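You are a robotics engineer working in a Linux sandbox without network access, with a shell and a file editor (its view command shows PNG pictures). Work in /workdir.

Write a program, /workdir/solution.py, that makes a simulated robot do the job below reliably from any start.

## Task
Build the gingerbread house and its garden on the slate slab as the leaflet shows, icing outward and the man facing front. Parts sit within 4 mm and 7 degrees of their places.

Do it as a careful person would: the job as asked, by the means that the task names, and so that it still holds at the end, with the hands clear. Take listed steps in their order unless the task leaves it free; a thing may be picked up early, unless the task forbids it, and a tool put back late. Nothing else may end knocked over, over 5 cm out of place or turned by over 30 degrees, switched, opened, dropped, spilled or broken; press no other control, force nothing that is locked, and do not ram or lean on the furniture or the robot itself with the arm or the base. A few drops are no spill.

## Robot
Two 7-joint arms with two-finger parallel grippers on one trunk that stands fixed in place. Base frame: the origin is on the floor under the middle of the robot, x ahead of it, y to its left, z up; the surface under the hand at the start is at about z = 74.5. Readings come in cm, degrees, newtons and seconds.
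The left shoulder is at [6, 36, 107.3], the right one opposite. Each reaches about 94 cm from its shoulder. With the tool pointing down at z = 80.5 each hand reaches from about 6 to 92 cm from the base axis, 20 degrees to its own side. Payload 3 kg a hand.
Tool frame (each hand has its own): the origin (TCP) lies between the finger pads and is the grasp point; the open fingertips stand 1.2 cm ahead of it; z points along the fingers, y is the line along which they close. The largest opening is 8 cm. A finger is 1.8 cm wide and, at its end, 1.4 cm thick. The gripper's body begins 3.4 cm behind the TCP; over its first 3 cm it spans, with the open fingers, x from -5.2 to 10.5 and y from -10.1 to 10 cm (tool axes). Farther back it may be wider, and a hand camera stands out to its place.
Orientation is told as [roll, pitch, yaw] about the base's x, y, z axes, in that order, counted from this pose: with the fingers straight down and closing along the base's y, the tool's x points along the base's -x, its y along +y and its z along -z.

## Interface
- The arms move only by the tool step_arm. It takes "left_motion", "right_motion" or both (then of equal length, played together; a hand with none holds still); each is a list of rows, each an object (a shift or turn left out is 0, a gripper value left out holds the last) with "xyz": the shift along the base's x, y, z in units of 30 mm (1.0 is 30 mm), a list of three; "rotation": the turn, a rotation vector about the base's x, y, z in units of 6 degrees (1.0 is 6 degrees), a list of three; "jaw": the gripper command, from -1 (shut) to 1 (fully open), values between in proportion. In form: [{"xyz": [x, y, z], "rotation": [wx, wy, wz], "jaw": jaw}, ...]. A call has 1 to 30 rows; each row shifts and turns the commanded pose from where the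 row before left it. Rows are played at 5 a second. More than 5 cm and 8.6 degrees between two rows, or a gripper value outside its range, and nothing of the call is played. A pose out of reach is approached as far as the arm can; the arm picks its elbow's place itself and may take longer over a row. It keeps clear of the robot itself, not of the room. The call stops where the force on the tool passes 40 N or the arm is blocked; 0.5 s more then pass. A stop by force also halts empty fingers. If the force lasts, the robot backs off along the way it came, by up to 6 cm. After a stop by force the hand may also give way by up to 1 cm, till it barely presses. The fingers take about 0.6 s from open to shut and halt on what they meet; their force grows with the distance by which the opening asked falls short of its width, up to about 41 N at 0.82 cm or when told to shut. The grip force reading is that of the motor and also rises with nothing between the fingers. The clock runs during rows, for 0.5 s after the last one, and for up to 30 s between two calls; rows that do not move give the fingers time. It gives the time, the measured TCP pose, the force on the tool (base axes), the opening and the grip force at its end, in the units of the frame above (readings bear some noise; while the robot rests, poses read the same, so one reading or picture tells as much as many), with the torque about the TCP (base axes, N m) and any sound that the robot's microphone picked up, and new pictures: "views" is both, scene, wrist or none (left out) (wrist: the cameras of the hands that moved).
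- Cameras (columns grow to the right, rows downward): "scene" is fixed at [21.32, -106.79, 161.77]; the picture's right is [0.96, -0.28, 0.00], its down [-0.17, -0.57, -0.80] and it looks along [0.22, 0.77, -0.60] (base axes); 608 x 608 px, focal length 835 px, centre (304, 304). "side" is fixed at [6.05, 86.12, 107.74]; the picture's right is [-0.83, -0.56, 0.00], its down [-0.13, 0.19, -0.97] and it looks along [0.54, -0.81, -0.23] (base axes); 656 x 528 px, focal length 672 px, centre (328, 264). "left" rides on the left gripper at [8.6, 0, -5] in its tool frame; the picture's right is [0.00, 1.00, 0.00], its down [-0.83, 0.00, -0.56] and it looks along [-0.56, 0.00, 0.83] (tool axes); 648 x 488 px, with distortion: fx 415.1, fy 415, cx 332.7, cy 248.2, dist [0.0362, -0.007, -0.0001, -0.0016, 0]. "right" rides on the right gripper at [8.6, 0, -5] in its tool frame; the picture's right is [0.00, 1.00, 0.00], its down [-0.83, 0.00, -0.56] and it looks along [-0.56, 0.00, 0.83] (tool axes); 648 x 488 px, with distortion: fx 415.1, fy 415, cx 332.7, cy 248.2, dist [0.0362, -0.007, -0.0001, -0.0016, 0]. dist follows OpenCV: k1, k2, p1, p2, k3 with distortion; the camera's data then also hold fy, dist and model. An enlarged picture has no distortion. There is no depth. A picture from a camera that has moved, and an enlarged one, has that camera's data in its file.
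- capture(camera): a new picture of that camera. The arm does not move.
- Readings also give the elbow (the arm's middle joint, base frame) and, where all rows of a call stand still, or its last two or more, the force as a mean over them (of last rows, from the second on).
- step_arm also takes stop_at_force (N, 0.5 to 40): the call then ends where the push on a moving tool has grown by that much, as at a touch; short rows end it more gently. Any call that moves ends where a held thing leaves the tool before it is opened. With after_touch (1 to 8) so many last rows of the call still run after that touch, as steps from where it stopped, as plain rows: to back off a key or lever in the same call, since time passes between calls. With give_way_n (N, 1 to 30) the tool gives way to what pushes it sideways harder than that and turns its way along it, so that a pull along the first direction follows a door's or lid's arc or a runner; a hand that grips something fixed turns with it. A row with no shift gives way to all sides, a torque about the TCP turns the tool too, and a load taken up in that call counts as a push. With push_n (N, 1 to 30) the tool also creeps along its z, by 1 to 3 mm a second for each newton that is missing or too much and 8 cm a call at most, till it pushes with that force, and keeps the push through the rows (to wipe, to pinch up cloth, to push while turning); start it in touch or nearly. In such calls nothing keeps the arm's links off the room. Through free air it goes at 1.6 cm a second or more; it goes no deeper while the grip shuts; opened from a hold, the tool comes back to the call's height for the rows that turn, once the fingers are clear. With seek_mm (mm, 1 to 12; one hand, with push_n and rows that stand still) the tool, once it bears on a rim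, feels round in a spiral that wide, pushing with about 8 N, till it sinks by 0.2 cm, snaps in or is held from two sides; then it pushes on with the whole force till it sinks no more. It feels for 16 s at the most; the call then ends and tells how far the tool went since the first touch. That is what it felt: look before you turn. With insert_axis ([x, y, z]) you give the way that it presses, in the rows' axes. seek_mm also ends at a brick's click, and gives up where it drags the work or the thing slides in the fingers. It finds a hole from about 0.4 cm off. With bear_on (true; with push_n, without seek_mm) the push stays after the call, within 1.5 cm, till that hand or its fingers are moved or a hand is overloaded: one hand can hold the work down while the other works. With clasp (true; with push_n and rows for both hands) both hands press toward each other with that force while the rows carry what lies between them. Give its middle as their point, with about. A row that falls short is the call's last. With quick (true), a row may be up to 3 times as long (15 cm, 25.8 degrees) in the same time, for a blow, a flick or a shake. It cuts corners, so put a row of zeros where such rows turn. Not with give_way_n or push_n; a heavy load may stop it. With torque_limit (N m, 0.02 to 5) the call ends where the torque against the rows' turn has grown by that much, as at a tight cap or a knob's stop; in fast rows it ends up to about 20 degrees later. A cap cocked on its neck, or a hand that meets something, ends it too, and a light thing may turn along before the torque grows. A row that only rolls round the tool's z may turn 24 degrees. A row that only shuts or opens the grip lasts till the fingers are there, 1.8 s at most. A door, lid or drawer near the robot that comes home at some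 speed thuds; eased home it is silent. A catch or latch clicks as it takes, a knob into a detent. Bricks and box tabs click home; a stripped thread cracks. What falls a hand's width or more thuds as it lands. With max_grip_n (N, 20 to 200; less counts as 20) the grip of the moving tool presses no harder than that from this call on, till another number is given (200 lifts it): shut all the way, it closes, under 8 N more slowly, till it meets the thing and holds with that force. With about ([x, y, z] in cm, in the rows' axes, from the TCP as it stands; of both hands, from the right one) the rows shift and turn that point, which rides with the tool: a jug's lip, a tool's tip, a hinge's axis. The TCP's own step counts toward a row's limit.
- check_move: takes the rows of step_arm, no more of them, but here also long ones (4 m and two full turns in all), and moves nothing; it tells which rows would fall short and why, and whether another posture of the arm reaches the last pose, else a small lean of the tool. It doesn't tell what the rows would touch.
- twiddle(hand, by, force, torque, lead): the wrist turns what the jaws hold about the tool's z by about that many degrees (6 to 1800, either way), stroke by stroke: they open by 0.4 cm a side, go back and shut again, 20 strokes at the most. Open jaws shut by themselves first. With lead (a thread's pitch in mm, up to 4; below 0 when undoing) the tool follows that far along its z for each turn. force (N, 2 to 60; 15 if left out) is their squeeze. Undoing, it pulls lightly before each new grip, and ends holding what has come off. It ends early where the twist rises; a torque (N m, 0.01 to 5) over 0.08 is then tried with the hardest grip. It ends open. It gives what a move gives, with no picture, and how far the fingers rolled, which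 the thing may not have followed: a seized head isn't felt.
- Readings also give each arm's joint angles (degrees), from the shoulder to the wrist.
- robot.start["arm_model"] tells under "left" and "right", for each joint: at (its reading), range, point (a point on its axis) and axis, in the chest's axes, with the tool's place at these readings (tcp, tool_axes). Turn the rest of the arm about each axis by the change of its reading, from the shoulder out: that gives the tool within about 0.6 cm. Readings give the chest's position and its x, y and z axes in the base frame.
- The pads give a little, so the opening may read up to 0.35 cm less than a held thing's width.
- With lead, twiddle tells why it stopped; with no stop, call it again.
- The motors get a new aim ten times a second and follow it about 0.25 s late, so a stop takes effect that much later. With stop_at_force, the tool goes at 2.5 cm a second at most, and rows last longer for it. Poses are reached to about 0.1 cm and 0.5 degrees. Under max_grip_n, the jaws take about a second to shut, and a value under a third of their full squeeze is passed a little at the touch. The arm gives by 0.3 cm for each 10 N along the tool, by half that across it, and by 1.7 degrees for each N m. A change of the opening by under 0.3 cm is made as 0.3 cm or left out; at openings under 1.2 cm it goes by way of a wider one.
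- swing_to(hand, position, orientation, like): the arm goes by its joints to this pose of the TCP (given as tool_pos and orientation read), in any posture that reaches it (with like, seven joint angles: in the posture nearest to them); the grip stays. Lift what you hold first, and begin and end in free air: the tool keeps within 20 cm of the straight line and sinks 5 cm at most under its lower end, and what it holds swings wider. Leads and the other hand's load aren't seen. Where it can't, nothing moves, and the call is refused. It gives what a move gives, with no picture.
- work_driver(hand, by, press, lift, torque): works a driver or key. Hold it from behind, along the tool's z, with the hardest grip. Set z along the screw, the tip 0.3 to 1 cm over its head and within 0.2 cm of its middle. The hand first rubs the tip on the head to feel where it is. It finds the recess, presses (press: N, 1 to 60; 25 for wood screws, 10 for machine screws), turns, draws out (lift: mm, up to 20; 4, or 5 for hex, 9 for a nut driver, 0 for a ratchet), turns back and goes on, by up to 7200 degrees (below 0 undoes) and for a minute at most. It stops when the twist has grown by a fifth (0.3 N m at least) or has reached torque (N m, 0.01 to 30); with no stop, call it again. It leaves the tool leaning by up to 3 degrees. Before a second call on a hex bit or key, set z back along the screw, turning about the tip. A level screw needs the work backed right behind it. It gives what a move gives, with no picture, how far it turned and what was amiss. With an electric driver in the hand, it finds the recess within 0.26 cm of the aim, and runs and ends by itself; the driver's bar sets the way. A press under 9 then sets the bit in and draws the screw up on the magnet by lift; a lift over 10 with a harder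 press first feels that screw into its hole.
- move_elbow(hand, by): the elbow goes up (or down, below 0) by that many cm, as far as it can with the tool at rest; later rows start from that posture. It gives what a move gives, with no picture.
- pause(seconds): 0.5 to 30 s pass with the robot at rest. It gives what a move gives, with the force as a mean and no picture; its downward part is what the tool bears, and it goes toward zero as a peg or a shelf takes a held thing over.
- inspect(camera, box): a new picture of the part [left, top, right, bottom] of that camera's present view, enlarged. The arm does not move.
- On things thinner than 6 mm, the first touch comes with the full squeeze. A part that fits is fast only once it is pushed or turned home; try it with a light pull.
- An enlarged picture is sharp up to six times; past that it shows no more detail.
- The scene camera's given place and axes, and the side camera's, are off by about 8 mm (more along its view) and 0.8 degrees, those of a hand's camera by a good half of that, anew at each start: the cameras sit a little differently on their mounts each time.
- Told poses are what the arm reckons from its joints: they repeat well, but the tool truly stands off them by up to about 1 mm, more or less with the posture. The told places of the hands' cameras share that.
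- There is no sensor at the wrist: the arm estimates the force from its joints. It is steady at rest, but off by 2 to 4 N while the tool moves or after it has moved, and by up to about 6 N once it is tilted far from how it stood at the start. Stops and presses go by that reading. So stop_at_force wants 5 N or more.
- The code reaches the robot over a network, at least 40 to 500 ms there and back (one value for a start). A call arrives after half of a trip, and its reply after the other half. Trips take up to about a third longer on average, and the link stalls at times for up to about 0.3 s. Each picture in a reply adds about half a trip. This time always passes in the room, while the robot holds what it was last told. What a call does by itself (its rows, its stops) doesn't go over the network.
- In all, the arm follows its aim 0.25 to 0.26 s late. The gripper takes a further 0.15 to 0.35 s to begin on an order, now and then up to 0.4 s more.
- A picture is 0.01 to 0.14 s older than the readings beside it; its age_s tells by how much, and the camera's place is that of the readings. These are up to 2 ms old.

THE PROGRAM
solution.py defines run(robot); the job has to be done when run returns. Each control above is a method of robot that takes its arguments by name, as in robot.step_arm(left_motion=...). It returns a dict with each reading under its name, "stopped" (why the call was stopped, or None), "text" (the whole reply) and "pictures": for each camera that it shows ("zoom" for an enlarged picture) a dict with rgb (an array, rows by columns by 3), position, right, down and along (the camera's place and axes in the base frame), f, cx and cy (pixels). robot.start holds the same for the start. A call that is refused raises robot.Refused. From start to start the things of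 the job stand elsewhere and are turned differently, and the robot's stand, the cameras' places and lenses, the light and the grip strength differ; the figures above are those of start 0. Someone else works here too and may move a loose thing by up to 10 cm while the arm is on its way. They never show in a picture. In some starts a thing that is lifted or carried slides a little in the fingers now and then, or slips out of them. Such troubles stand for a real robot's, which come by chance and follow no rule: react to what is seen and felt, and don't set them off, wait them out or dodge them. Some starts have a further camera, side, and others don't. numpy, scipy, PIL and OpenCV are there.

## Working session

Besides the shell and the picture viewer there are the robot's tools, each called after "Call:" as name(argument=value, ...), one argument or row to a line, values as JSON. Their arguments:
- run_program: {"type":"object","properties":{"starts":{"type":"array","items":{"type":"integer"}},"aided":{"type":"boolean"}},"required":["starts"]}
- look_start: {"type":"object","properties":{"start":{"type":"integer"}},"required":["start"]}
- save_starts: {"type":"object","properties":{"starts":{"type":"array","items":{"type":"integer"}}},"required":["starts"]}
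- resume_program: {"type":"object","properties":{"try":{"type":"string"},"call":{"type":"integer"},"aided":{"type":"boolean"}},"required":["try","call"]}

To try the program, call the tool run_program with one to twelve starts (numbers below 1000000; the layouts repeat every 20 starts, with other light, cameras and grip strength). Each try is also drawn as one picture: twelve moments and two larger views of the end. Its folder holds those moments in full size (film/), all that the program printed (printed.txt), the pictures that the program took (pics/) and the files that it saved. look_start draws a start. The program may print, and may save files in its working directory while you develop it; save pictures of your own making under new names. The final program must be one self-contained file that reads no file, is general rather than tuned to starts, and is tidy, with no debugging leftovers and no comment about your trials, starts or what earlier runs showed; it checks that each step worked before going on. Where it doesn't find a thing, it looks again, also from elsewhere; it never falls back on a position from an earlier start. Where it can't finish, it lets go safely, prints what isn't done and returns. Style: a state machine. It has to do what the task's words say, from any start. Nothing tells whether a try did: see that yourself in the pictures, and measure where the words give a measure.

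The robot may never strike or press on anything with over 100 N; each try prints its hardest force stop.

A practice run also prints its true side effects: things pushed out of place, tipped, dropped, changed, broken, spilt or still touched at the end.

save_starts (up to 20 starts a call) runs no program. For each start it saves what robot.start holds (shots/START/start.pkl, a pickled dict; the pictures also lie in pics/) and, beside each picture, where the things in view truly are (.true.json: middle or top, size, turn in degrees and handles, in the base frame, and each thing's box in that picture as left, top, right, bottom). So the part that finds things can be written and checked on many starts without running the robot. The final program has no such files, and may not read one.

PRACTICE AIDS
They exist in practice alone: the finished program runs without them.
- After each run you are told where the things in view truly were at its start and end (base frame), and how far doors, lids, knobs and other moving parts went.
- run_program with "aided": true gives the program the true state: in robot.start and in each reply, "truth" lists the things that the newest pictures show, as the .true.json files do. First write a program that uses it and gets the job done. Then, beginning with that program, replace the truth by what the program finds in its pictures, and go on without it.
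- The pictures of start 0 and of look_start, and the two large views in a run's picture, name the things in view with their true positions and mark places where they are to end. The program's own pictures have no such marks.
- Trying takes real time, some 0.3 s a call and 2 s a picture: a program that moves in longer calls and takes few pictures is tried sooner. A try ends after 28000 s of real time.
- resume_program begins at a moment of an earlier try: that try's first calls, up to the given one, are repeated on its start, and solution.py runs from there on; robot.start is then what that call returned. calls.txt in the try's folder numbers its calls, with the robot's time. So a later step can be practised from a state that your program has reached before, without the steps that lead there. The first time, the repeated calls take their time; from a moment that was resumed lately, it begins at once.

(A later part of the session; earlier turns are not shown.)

```bash
cd /workdir && cat src/a_geometry.py src/b_shapes.py
```

```text
"""Builds the gingerbread house and its garden on the slate slab.

Lengths are in cm and angles in degrees. Poses are 4 x 4 matrices.
"""
from collections import Counter, defaultdict
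from contextlib import suppress
from dataclasses import dataclass, replace
from functools import cached_property, lru_cache
from itertools import combinations, islice, product

import cv2
import numpy as np
from scipy.optimize import least_squares
from scipy.spatial.transform import Rotation


# ---------------------------------------------------------------- geometry

UP = np.array([0.0, 0.0, 1.0])


def shift(x=0.0, y=0.0, z=0.0):
    pose = np.eye(4)
    pose[:3, 3] = x, y, z
    return pose


def turn(axes, degrees):
    pose = np.eye(4)
    pose[:3, :3] = Rotation.from_euler(axes, degrees, degrees=True).as_matrix()
    return pose


def frame(x, y, z, origin=(0, 0, 0)):
    """The pose with these axes, made exactly orthonormal."""
    pose = shift(*origin)
    pose[:3, :3] = Rotation.from_matrix(np.array([x, y, z], float).T).as_matrix()
    return pose


def twist(vector):
    """The pose for a shift and a rotation vector."""
    pose = shift(*vector[:3])
    pose[:3, :3] = cv2.Rodrigues(np.radians(np.array(vector[3:], float)))[0]
    return pose


def untwist(pose):
    return np.r_[pose[:3, 3], Rotation.from_matrix(pose[:3, :3]).as_rotvec(degrees=True)]


def inverse(pose):
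    result = np.eye(4)
    result[:3, :3] = pose[:3, :3].T
    result[:3, 3] = -pose[:3, :3].T @ pose[:3, 3]
    return result


def apply(pose, points):
    return np.asarray(points, float) @ pose[:3, :3].T + pose[:3, 3]


def unit(vectors):
    vectors = np.asarray(vectors, float)
    return vectors / np.maximum(np.linalg.norm(vectors, axis=-1, keepdims=True), 1e-9)


def moved(pose, step):
    """The pose shifted along the base's axes."""
    return shift(*step) @ pose


def difference(start, end):
    """Shift and rotation vector from one pose to another, in the base's axes."""
    rotation = Rotation.from_matrix(end[:3, :3] @ start[:3, :3].T)
    return np.r_[end[:3, 3] - start[:3, 3], rotation.as_rotvec(degrees=True)]


def advanced(pose, step):
    """The pose after a shift and a turn about its own origin, in the base's axes."""
    result = twist(np.r_[0, 0, 0, step[3:]]) @ pose
    result[:3, 3] = pose[:3, 3] + step[:3]
    return result


def gap(a, b):
    """Distance and angle between two poses."""
    step = difference(a, b)
    return np.linalg.norm(step[:3]), np.linalg.norm(step[3:])


def heading(vector):
    return np.degrees(np.arctan2(vector[1], vector[0]))


def wrapped(degrees):
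    return (degrees + 180.0) % 360.0 - 180.0


def few(items, count):
    return items[np.random.default_rng(0).permutation(len(items))[:count]]


def arc(x, y, radius, first=0.0, last=360.0, count=16):
    angles = np.radians(np.linspace(first, last, count, endpoint=last - first < 360))
    return [(x + radius * np.cos(a), y + radius * np.sin(a)) for a in angles]


def mirrored(half):
    """A whole outline from its right half, which runs from the bottom to the top."""
    return list(half) + [(-x, y) for x, y in reversed(half) if abs(x) > 1e-6]


def rectangle(x0, x1, y0, y1):
    return [(x0, y0), (x1, y0), (x1, y1), (x0, y1)]


def spaced(a, b, step):
    """Points spread evenly between two others, without the ends."""
    count = max(1, round(np.linalg.norm(np.subtract(b, a)) / step))
    return np.add(a, np.outer((np.arange(count) + 0.5) / count, np.subtract(b, a)))


def outline_distance(outline, points):
    """Signed distance from a polygon, negative inside."""
    side = np.roll(outline, -1, axis=0) - outline
    offset = points[:, None, :] - outline
    along = np.clip((offset * side).sum(2) / (side * side).sum(1), 0, 1)
    distance = np.linalg.norm(offset - along[..., None] * side, axis=2).min(1)
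    straddles = (offset[..., 1] >= 0) != (offset[..., 1] >= side[:, 1])
    to_left = (side[:, 0] * offset[..., 1] > side[:, 1] * offset[..., 0]) == (side[:, 1] > 0)
    return np.where((straddles & to_left).sum(1) % 2, -distance, distance)


class Prism:
    """An outline in the xy plane of a pose, drawn out along its z from low to high."""

    def __init__(self, outline, low, high, pose=np.eye(4), colour=None):
        outline = np.array(outline, float)
        clockwise = cv2.contourArea(outline.astype(np.float32), oriented=True) < 0
        self.outline = outline[::-1] if clockwise else outline
        self.low, self.high, self.pose, self.colour = low, high, pose, colour
        self.box = np.array([[*outline.min(0), low], [*outline.max(0), high]])
        self.to_own = inverse(pose)
        self.corners = apply(pose, [(x, y, z) for z in (low, high) for x, y in self.outline])

    def own_distance(self, points):
        across = outline_distance(self.outline, points[:, :2])
        along = np.maximum(self.low - points[:, 2], points[:, 2] - self.high)
        outside = np.hypot(np.maximum(across, 0), np.maximum(along, 0))
        return outside + np.minimum(np.maximum(across, along), 0)

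    def distance(self, points, reach=3.0):
        """Signed distances of the points; exact up to the reach."""
        points = apply(self.to_own, points)
        distance = np.maximum(self.box[0] - points, points - self.box[1]).max(1)
        near = distance < reach
        distance[near] = self.own_distance(points[near])
        return distance

    def hides(self, points, eye, margin=0.0):
        """Which of the points cannot be seen from the eye for this prism."""
        points = apply(self.to_own, points)
        ray = apply(self.to_own, eye) - points
        ray[np.abs(ray) < 1e-9] = 1e-9
        a, b = (self.box[0] - margin - points) / ray, (self.box[1] + margin - points) / ray
        enter = np.maximum(np.minimum(a, b).max(1), 0)
        leave = np.minimum(np.maximum(a, b).min(1), 1)
        hidden = enter < leave
        if hidden.any():
            steps = np.linspace(enter[hidden], leave[hidden], 14)[1:-1, :, None]
            samples = (points[hidden] + steps * ray[hidden]).reshape(-1, 3)
            hidden[hidden] = (self.own_distance(samples).reshape(12, -1) < margin).any(0)
        return hidden

    def edges(self, step):
        """Points on the edges, with the edge's direction and the normals of its two faces."""
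        found = []
        corners = np.c_[self.outline, np.zeros(len(self.outline))]
        ways = unit(np.roll(corners, -1, axis=0) - corners)
        normals = np.cross(ways, UP)
        for i, corner in enumerate(corners):
            for height, face in ((self.low, -UP), (self.high, UP)):
                for point in spaced(corner, corners[(i + 1) % len(corners)], step):
                    found.append((point + height * UP, ways[i], normals[i], face))
            for point in spaced(corner + self.low * UP, corner + self.high * UP, step / 2):
                found.append((point, UP, normals[i], normals[i - 1]))
        found = np.array(found) @ self.pose[:3, :3].T
        found[:, 0] += self.pose[:3, 3]
        return found

    def faces(self, step):
        """Points on the faces, with their normals."""
        found = []
        grid = np.stack(np.meshgrid(*[spaced([a], [b], step)[:, 0] for a, b in self.box.T[:2]]), -1)
        grid = grid.reshape(-1, 2)
        for point in grid[outline_distance(self.outline, grid) < -0.1]:
            found += [((*point, self.low), -UP), ((*point, self.high), UP)]
        for a, b in zip(self.outline, np.roll(self.outline, -1, axis=0)):
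            normal = np.cross(unit([*(b - a), 0]), UP)
            for height in spaced([self.low], [self.high], step)[:, 0]:
                found += [((*point, height), normal) for point in spaced(a, b, step)]
        found = np.array(found) @ self.pose[:3, :3].T
        found[:, 0] += self.pose[:3, 3]
        return found


def room(solids, poses, points, reach):
    """The least distance, up to the reach, between the points and the solids at a pose or at each of several."""
    corners = np.concatenate([solid.corners for solid in solids])
    local = (points - poses[..., None, :3, 3]) @ poses[..., :3, :3]
    near = ((local > corners.min(0) - reach) & (local < corners.max(0) + reach)).all(-1)
    distances = np.full(near.shape, float(reach))
    distances[near] = np.min([solid.distance(local[near], reach) for solid in solids], axis=0)
    return distances.min(-1, initial=reach)


def lowest(solids, pose):
    return min(apply(pose, solid.corners)[:, 2].min() for solid in solids)


# ---------------------------------------------------------------- the kit

TABLE_HEIGHT = 74.5
THICKNESS = 0.7
SLAB_THICKNESS = 1.4
BOARD_THICKNESS = 0.8
CLIP_HEIGHT = 0.8
PITCH = 40.0
FACING = turn("x", 90)
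FRONT = shift(y=-THICKNESS / 2) @ FACING
BACK = turn("z", 180) @ FRONT
PALE = ("white", "yellow")


@dataclass
class Mark:
    """A decoration on a face: its edges and points that have its colour."""
    colour: str
    edges: np.ndarray
    spots: np.ndarray
    radius: float


def mark(colour, face, rim, outward, spots, radius, height):
    def lifted(points, z=height):
        return apply(face, np.c_[points, np.full(len(points), z)])

    normal = face[:3, 2]
    outward = np.c_[outward, np.zeros(len(outward))] @ face[:3, :3].T
    edges = [(p, np.cross(normal, o), normal, o) for p, o in zip(lifted(rim), outward)]
    spots = [(p, normal) for p in lifted(spots, max(height, 0.08))]
    return Mark(colour, np.array(edges), np.array(spots), radius)


def dot(colour, face, x, y, radius, height=0.04):
    outward = np.array(arc(0, 0, 1, 10, 370, int(6 + 14 * radius)))
    spots = arc(x, y, radius * 0.55, 45, 405, 4) if radius > 0.7 else [(x, y)]
    return mark(colour, face, (x, y) + radius * outward, outward, spots, radius, height)


def piping(face, line, width=0.17):
    """A line of white icing."""
    line = np.array(line, float)
    pieces = [(p, unit(b - a)) for a, b in zip(line, line[1:]) for p in spaced(a, b, 0.6)]
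    middle, way = np.array(pieces).transpose(1, 0, 2)
    outward = np.r_[way, -way] @ np.array([[0, 1], [-1, 0]])
    rim = np.r_[middle, middle] + outward * width / 2
    return mark("white", face, rim, outward, middle, width / 2, 0.05)


def zigzag(face, half_length, y, swing, period):
    count = round(4 * half_length / period) + 1
    xs = np.linspace(-half_length, half_length, count)
    return piping(face, [(x, y + swing * (-1) ** i) for i, x in enumerate(xs)])


def window(x, z):
    return [dot("yellow", FRONT, x, z, 1.0), piping(FRONT, arc(x, z, 1.09, 0, 359.9, 15))]


class Shape:
    """Solids and marks of one kind of thing, sampled for fitting and for clearance checks."""

    def __init__(self, solids, marks=(), step=0.35):
        self.solids, self.colour = solids, solids[0].colour
        pieces = [(s.edges(step), s.colour, np.inf) for s in solids] + [(m.edges, m.colour, m.radius) for m in marks]
        self.edges = np.concatenate([edges for edges, _, _ in pieces])
        self.girth = np.concatenate([[radius] * len(edges) for edges, _, radius in pieces])
        self.brighter = np.concatenate([[colour in PALE] * len(edges) for edges, colour, _ in pieces])
        self.painted = np.isfinite(self.girth)
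        faces = [s.faces(1.7 * step) for s in solids]
        self.skin = np.concatenate([self.edges[~self.painted, 0]] + [f[:, 0] for f in faces])
        self.box = np.array([self.skin.min(0), self.skin.max(0)])
        self.middle = self.box.mean(0)
        self.radius = np.linalg.norm(self.box[1] - self.middle)
        point, _, a, b = solids[0].edges(1.2).transpose(1, 0, 2)
        halo = point + 0.9 * unit(a + b)
        self.halo = halo[self.distance(halo) > 0.55]

        self.spots = {}
        for solid, spots in zip(solids, faces):
            for decoration in marks:
                distances = np.linalg.norm(spots[:, None, 0] - decoration.spots[:, 0], axis=2)
                spots = spots[distances.min(1) > min(decoration.radius, 0.4) + 0.2]
            self.add_spots(solid.colour, spots)
        for decoration in marks:
            self.add_spots(decoration.colour, decoration.spots)

    def add_spots(self, colour, spots):
        self.spots[colour] = np.concatenate([self.spots.get(colour, spots[:0]), spots])

    def with_bare_back(self):
        """Notes that the face behind the icing has none."""
        iced = np.concatenate([spots for colour, spots in self.spots.items() if colour in PALE])
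        self.add_spots("bare", np.stack([iced[:, 0] - (THICKNESS + 0.08) * iced[:, 1], -iced[:, 1]], 1))
        return self

    def distance(self, points):
        return np.min([solid.distance(points) for solid in self.solids], axis=0)


def biscuit(half, colour, marks):
    """A flat part: x runs along it, z up from its foot, and its front faces -y."""
    return Shape([Prism(mirrored(half), -THICKNESS / 2, THICKNESS / 2, FACING, colour)], marks)


def slot(x, mouth, end):
    """The outline of a slot with a chamfered mouth, from its left lip to its right lip."""
    throat = mouth + 0.35 * np.sign(end - mouth)
    return [(x - 0.62, mouth), (x - 0.42, throat), (x - 0.42, end),
            (x + 0.42, end), (x + 0.42, throat), (x + 0.62, mouth)]


def wall():
    half = [(6.2, 0), (6.2, 6)] + slot(4.5, 6, 2.95)[::-1]
    marks = window(-1.9, 3.1) + window(1.9, 3.1) + [zigzag(FRONT, 3.6, 5.3, 0.2, 1.2)]
    return biscuit(half, "brown", marks).with_bare_back()


def gable(with_door):
    door = [(0.7, 4.4), (1.4, 3.4), (1.4, 0)] if with_door else []
    ear = [(6.2, 6), (6.65, 6.536), (6.037, 7.05), (5.587, 6.514)]
    marks = window(0, 7.4)
    for x in (-2.8, 2.8):
        marks += [dot(colour, FRONT, x, z, 0.35) for colour, z in (("red", 2), ("green", 3.5), ("red", 5))]
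    if with_door:
        marks.append(piping(FRONT, mirrored([(1.7, 0.15), (1.7, 3.5), (0.92, 4.68)])))
    return biscuit(door + slot(4.5, 0, 3.05) + [(6.2, 0)] + ear + [(0, 11.2)], "brown", marks).with_bare_back()


def tree(tall):
    tiers = [(2.8, 0), (2.8, 0.9), (1.7, 2.7), (2.3, 2.7), (1.3, 4.6), (1.8, 4.6)]
    if tall:
        half = slot(0, 0, 3.25)[3:] + tiers + [(0.15, 8)]
    else:
        half = tiers + [(1.12, 6)] + slot(0, 6, 3.15)[:2:-1]
    marks = [dot("red" if tall else "white", face, side * x, z, 0.22)
             for face in (FRONT, BACK) for side in (-1, 1) for x, z in ((1.8, 1.37), (1.3, 3.28), (1.0, 4.98))]
    return biscuit(half, "green", marks)


def man():
    half = [(0, 1.2), (0.6, 0), (1.9, 0), (1.9, 0.5), (1.0, 2.3), (1.0, 3.3)]
    half += arc(1.79, 3.95, 0.65, -90, 90, 7) + arc(0, 5.5, 1.1, -55, 90, 9)
    marks = [dot("red", FRONT, 0, z, 0.24) for z in (2.33, 3.13, 3.93)]
    for side in (-1, 1):
        marks += [dot("white", FRONT, side * 0.4, 5.85, 0.16), piping(FRONT, [(side * 1.8, 3.4), (side * 1.8, 4.45)])]
    return biscuit(half, "brown", marks).with_bare_back()


def fence():
    half = [(3.2, 0), (3.2, 2.6), (2.4, 3.4), (1.6, 2.6), (0.8, 3.4), (0, 2.6)]
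    marks = [piping(face, [(x, 1.0), (x, 2.78)], 0.19) for face in (FRONT, BACK) for x in (-2.4, -0.8, 0.8, 2.4)]
    return biscuit(half, "brown", marks)


def roof():
    """x runs down the slope, y along the ridge and z out from the underside."""
    top = shift(z=THICKNESS)
    marks = [dot("green", top, 0, y, 0.5) for y in (-5, -2.7, 2.7, 5)]
    marks += [zigzag(top @ turn("z", 90), 6, y, 0.3 * np.sign(y), 1.5) for y in (-2.8, -1.5, 1.5, 2.8)]
    return Shape([Prism(rectangle(-3.6, 3.6, -6.5, 6.5), 0, THICKNESS, colour="brown"),
                  Prism(arc(0, 0, 0.88), THICKNESS, THICKNESS + 1.35, colour="red")], marks).with_bare_back()


def stick():
    """y runs along the stick's axis."""
    return Shape([Prism(arc(0, 0, 0.5, count=20), -6.5, 6.5, FACING, "white")], step=0.5)


def clips(place, start, end):
    """The pair of U-shaped clips that holds a part's foot."""
    def profile(inner):
        return [(inner, 0), (inner + 0.5, 0), (inner + 0.5, 0.71), (inner + 0.42, CLIP_HEIGHT),
                (inner + 0.22, CLIP_HEIGHT), (inner, 0.5)]

    bars = []
    for flip in (0, 180):
        half = place @ turn("z", flip)
        bars.append(Prism(profile(end + 0.08), -0.4, 0.4, half @ FACING, "white"))
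        for low, high in ((start + 0.03, end + 0.48), (-end - 0.48, -start - 0.03)):
            bars.append(Prism(profile(0.4), low, high, half @ turn("z", 90) @ FACING, "white"))
    return bars


# Places in the slab's frame: x to the right, y to the back, z up from its top.
SIDES = {"left": -1, "right": 1}
WALL_PLACES = {name: shift(4.5 * side, 2.5) @ turn("z", 90 * side) for name, side in SIDES.items()}
TREE_PLACES = {name: shift(11.3 * side, 4) for name, side in SIDES.items()}
ROOF_PLACES = {name: shift(y=2.5) @ turn("z", 90 - 90 * side) @ shift(2.829, 0, 8.828) @ turn("y", PITCH)
               for name, side in SIDES.items()}
MAN_PLACE, FENCE_PLACE, STICK_PLACE = shift(-8.5, -7), shift(8.5, -7), shift(0, 2.5, 11.84)


def slab():
    solids = [Prism(rectangle(-15.5, 15.5, -10.5, 10.5), -SLAB_THICKNESS, 0, colour="grey")]
    for side in SIDES:
        solids += clips(WALL_PLACES[side], 5.2, 6.2) + clips(TREE_PLACES[side], 1.2, 2.8)
    solids += clips(MAN_PLACE, 0.6, 1.9) + clips(FENCE_PLACE, 1.6, 3.2)
    return Shape(solids, [dot("yellow", np.eye(4), 0, y, 0.79, 0.03) for y in (-4.5, -6.6, -8.7)], step=0.4)


def leaflet_zone():
    """The room beyond the slab in which the leaflet leans back on its stand, from the slab's middle."""
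    side_view = [(22, -SLAB_THICKNESS), (55, -SLAB_THICKNESS), (50, 26), (35, 26)]
    return Shape([Prism(side_view, -24, 30, FACING)], step=1.2)


def board(layout):
    """A board with the rails in which the flat parts stand and the posts on which the stick lies."""
    solids = [Prism(rectangle(-12, 12, -15, 15), -BOARD_THICKNESS, 0)]
    for kind, x, y in layout:
        if kind == "stick":
            solids += [Prism(rectangle(end - 0.4, end + 0.4, -0.9, 0.9), 0, 1.0, shift(x, y)) for end in (-4.5, 4.5)]
        else:
            half = min(PLATES[kind].box[1, 0], 6.2) - 0.7
            solids += [Prism(rectangle(-half, half, side, side + 0.4), 0, 0.8, shift(x, y)) for side in (-0.8, 0.4)]
    return Shape(solids, step=0.5)


PLATES = {"wall": wall(), "door gable": gable(True), "plain gable": gable(False), "short tree": tree(False),
          "tall tree": tree(True), "man": man(), "fence": fence()}
BOARDS = {"first board": [("wall", 4, -11.5), ("wall", 4, -4.5), ("door gable", 4, 3), ("plain gable", 4, 11),
                          ("short tree", -7.5, -11.5), ("short tree", -7.5, -4.5),
                          ("tall tree", -7.5, 3), ("tall tree", -7.5, 11)],
          "second board": [("man", -6, 11), ("fence", 4, 11), ("stick", -1, 4.5)]}
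SUPPORTS = ["slab", *BOARDS]
SHAPES = {"slab": slab(), "leaflet": leaflet_zone(), "roof": roof(), "stick": stick(), **PLATES,
          **{kind: board(layout) for kind, layout in BOARDS.items()}}


@lru_cache(maxsize=None)
def finger_solids(opening):
    """The two fingers in the tool's frame: first their ends, then their shanks."""
    y = opening / 2
    end = mirrored([(0.89, -0.65), (0.89, 0.9), (0.5, 1.2)])
    shank = [(y + 1.5, -0.6), (y + 2.65, -2.5), (y + 2.65, -3.5), (y + 1.2, -3.5), (y + 1.2, -2.3), (y + 0.6, -0.6)]
    return ([Prism(end, y, y + 1.45, turn("z", side) @ FACING) for side in (0, 180)]
            + [Prism(shank, -0.95, 0.95, turn("z", side) @ FACING) for side in (90, -90)])


HAND_BODY = [Prism(mirrored([(3.2, -12), (2.5, -6), (1.9, -3.4)]), -10.3, 10.3, FACING),
             Prism(rectangle(-5.3, -2.5, -8.4, -4.3), -1.8, 1.8, FACING),
             Prism([(7.4, -6.2), (9.6, -4.6), (11.3, -7.1), (9.2, -8.6), (2.8, -10.1), (2.8, -8.8)],
                   -1.5, 1.5, FACING),
             Prism(arc(0, 0, 5.5, count=12), -30, -11)]


@lru_cache(maxsize=None)
def hand_skin(opening):
    return np.r_[Shape(HAND_BODY, step=0.8).skin, Shape(finger_solids(opening)).skin]
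```

```bash
cd /workdir && cat src/c_arm.py
```

```text
# ---------------------------------------------------------------- the arms

FINGERS_DOWN = turn("y", 180)
FULL_OPENING = 8.0
EMPTY = 0.4
GRIP_FORCE, DRAG_FORCE = 20.0, 5.0
MAX_ROWS = 30
APPROACH = 4.5
GRASP_PLAY = 1.6
RELEASE_PLAY = 1.0
JOINT_MARGIN, AT_EASE = 6.0, 18.0
COLUMN_RADIUS = 14.5
CAMERA_PLACE = frame((0, 1, 0), (-0.827, 0, -0.562), (-0.562, 0, 0.827), (8.6, 0, -5))


class Trouble(Exception):
    """A step did not work."""


class Slipped(Trouble):
    """The held part has left the fingers."""

    def __init__(self, part):
        super().__init__(f"the {part.kind} slipped out of the fingers")
        self.part = part


class Chain:
    """The kinematics of one arm."""

    def __init__(self, model, chest):
        self.rest, self.limits = np.array(model["at"]), np.array(model["range"])
        self.points = apply(chest, model["point"])
        self.axes = np.array(model["axis"]) @ chest[:3, :3].T
        self.tool = chest @ frame(*model["tool_axes"], model["tcp"])
        self.shoulder = self.points[0]
        self.outward = np.sign(self.shoulder[1])

    def forward(self, joints):
        """The tool's pose, and a point on and the direction of each joint's axis."""
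        pose, points, axes = np.eye(4), np.empty((7, 3)), np.empty((7, 3))
        for i, angle in enumerate(np.radians(joints - self.rest)):
            points[i], axes[i] = pose[:3, :3] @ self.points[i] + pose[:3, 3], pose[:3, :3] @ self.axes[i]
            step = np.eye(4)
            step[:3, :3] = cv2.Rodrigues(self.axes[i] * angle)[0]
            step[:3, 3] = self.points[i] - step[:3, :3] @ self.points[i]
            pose = pose @ step
        return pose @ self.tool, points, axes

    def ease(self, joints):
        """How many degrees the joints are from their limits, from a stretched elbow and from a straight wrist."""
        if joints is None:
            return -np.inf
        return min(*(joints - self.limits[:, 0]), *(self.limits[:, 1] - joints), joints[3] - 29, abs(joints[5]) + 3)

    def follow(self, goal, seed):
        """Joint angles near the seed that reach the pose without a roll of the upper arm, or None."""
        joints, free = np.array(seed, float), [0, 1, 3, 4, 5, 6]
        for _ in range(20):
            tool, points, axes = self.forward(joints)
            error = difference(tool, goal)
            if np.abs(error).max() < 0.03:
                return joints
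            jacobian = np.c_[np.radians(np.cross(axes, tool[:3, 3] - points)), axes][free]
            step = np.linalg.solve(jacobian @ jacobian.T + 1e-4 * np.eye(6), jacobian @ error)
            joints[free] += step * min(1, 25 / np.abs(step).max())
        return None

    def posture(self, goal, roll):
        """Joint angles that reach the pose with the upper arm rolled so far and the elbow high, or None."""
        toward = heading(goal[:3, 3] - self.shoulder) * self.axes[0, 2]
        seed = np.array([toward - 0.8 * roll, 15, roll, 110, 0, 60, 0])
        left = self.forward(seed)[0][:3, :3].T @ goal[:3, :3]
        seed[6] = heading((left[0, 0] + left[1, 1], left[1, 0] - left[0, 1])) * np.sign(self.axes[6] @ self.tool[:3, 2])
        joints = self.follow(goal, seed)
        if joints is None:
            return None
        elbow = self.forward(joints)[1][3]
        if roll and (abs(joints[1]) > 50 or elbow[1] * self.outward < 22):
            return None
        joints[6] = wrapped(joints[6] - self.limits[6].mean()) + self.limits[6].mean()
        return joints

    def solve(self, goal):
        """Joint angles that reach the pose at ease, with the elbow as upright as that allows; or None."""
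        stretch, postures = np.linalg.norm(apply(goal, (0, 0, -21)) - self.shoulder), [None]
        for roll in [] if stretch > 82 else [0] if stretch > 62 else [0, 30, -30, 55, -55, 75, -75]:
            postures.append(self.posture(goal, roll * self.outward))
            if self.ease(postures[-1]) > AT_EASE:
                break
        best = max(postures, key=self.ease)
        return best if self.ease(best) > JOINT_MARGIN and self.clears_column(best) else None

    def spheres(self, joints):
        """Centres and radii of spheres that cover the arm and its hand."""
        tool, points, _ = self.forward(joints)
        line = [points[0], points[3], points[4], apply(tool, (0, 0, -21)), apply(tool, (0, 0, -10))]
        links = np.concatenate([np.linspace(a, b, count)
                                for a, b, count in zip(line, line[1:], (5, 7, 2, 3))])
        hand = apply(tool, [(0, -7, -7), (0, 7, -7), (8.5, 0, -7), (0, 0, -2)])
        return np.r_[links, hand], np.r_[np.full(len(links), 7.0), np.full(len(hand), 4.5)]

    def clears_column(self, joints):
        """Whether the arm keeps its distance from the column on which the other arm stands."""
        centres, radii = self.spheres(joints)
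        offsets = centres - self.shoulder * (1, -1, 1)
        offsets[:, 2] = np.maximum(offsets[:, 2], 0)
        return (np.linalg.norm(offsets, axis=1) - radii).min() > COLUMN_RADIUS


class Arm:
    """One arm with its gripper and its camera."""

    def __init__(self, robot, side):
        self.robot, self.side = robot, side
        chest = frame(*robot.start["chest axes"], robot.start["chest position"])
        self.chain = Chain(robot.start["arm_model"][side], chest)
        self.mount = np.eye(4)
        self.cast = np.array([0.08, 0.07])
        self.held = None
        self.in_hand = None
        self.retreat = None
        self.dead_ends = []
        self.read(robot.start)
        self.aim = self.pose

    def read(self, reply):
        self.pose = (shift(*reply[f"{self.side}_tool_pos"])
                     @ turn("xyz", reply[f"{self.side}_orientation"]) @ FINGERS_DOWN)
        self.joints = np.array(reply[f"{self.side}_joint angles"])
        self.opening = reply[f"{self.side}_grip_width"]
        if self.held:
            self.held.pose = self.pose @ self.in_hand
            if self.opening < EMPTY:
                part, self.held = self.held, None
                self.aim = self.pose
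                raise Slipped(part)

    def finish(self, reply, aim):
        """Takes in the reply to a motion, and tells whether it ran to its end."""
        self.read(reply)
        arrived = not reply["stopped"] and gap(self.pose, aim)[0] < 0.6
        self.aim = aim if arrived else self.pose
        return arrived

    def move(self, goal, pace=3.0, **options):
        """Goes in a straight line, by so many cm a row. False where it was stopped."""
        step = difference(self.aim, goal)
        if np.abs(step).max() < 0.01:
            return True
        count = int(max(np.linalg.norm(step[:3]) / pace, np.linalg.norm(step[3:]) / min(8, 6 * pace))) + 1
        step = step / count
        row = {"xyz": list(step[:3] / 3), "rotation": list(step[3:] / 6)}
        for done in range(0, count, MAX_ROWS):
            rows = [row] * min(MAX_ROWS, count - done)
            reply = self.robot.step_arm(**{f"{self.side}_motion": rows}, **options)
            if not self.finish(reply, advanced(self.aim, step * len(rows))):
                return False
        return True

    def swing(self, goal, joints, splits=3):
        """Goes by the joints, in shorter legs where the robot refuses a long one. False where it finds no way."""
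        orientation = Rotation.from_matrix((goal @ FINGERS_DOWN)[:3, :3]).as_euler("xyz", degrees=True)
        try:
            reply = self.robot.swing_to(hand=self.side, position=list(goal[:3, 3]),
                                        orientation=list(orientation), like=list(joints))
        except self.robot.Refused:
            halfway = (self.joints + joints) / 2
            return splits > 0 and (self.swing(self.chain.forward(halfway)[0], halfway, splits - 1)
                                   and self.swing(goal, joints, splits - 1))
        if not self.finish(reply, goal):
            raise Trouble(f"the {self.side} arm was stopped on its way")
        return True

    def set_jaws(self, opening):
        row = {"jaw": 2 * min(opening / FULL_OPENING, 1) - 1}
        self.read(self.robot.step_arm(**{f"{self.side}_motion": [row]}, max_grip_n=GRIP_FORCE))

    def hold(self, part, pose):
        if not self.held:
            self.retreat = None
        self.held, self.in_hand, part.pose = part, inverse(self.pose) @ pose, pose

    def let_go(self, way_back):
        self.held, self.retreat = None, self.aim @ shift(z=-way_back)
        self.set_jaws(self.opening + RELEASE_PLAY + 0.1)

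    def withdraw(self):
        """Takes the hand back out from among the things, if it is there."""
        retreat, self.retreat = self.retreat, None
        return retreat is None or self.move(retreat, 0.5, stop_at_force=15)

    def set_down(self):
        """Lowers the held part till it touches something, and lets go of it."""
        height = lowest(self.held.shape.solids, self.held.pose) - TABLE_HEIGHT
        self.move(moved(self.aim, -(height + 1) * UP), 0.3, stop_at_force=6)
        self.let_go(APPROACH)
        self.withdraw()

    def drag(self, change):
        """Feels down for what lies under the fingers, and draws it along by this change of its pose."""
        self.move(self.aim @ shift(z=1.2), 0.12, stop_at_force=6)
        self.move(change @ self.aim, 0.3, push_n=DRAG_FORCE, stop_at_force=20)
        self.retreat = self.aim @ shift(z=-APPROACH)
        self.withdraw()

    def solids(self):
        """The hand's solids, each with the pose that it is given in."""
        return [(solid, self.pose) for solid in HAND_BODY + finger_solids(round(self.opening, 2))]

    def camera_pose(self, picture):
        """Where the camera is, by the picture's told axes and the calibrated mount."""
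        told = frame(picture["right"], picture["down"], picture["along"])
        told[:3, 3] = self.pose[:3, 3] + (told @ inverse(CAMERA_PLACE))[:3, :3] @ CAMERA_PLACE[:3, 3]
        return told @ self.mount


def looking(target, distance, azimuth, elevation, roll=0.0):
    """The tool's pose whose camera looks at the target, along that heading and so far down."""
    camera = turn("z", azimuth) @ turn("y", elevation) @ frame((0, 1, 0), (0, 0, 1), (1, 0, 0)) @ turn("z", roll)
    return shift(*target) @ camera @ shift(z=-distance) @ inverse(CAMERA_PLACE)
```

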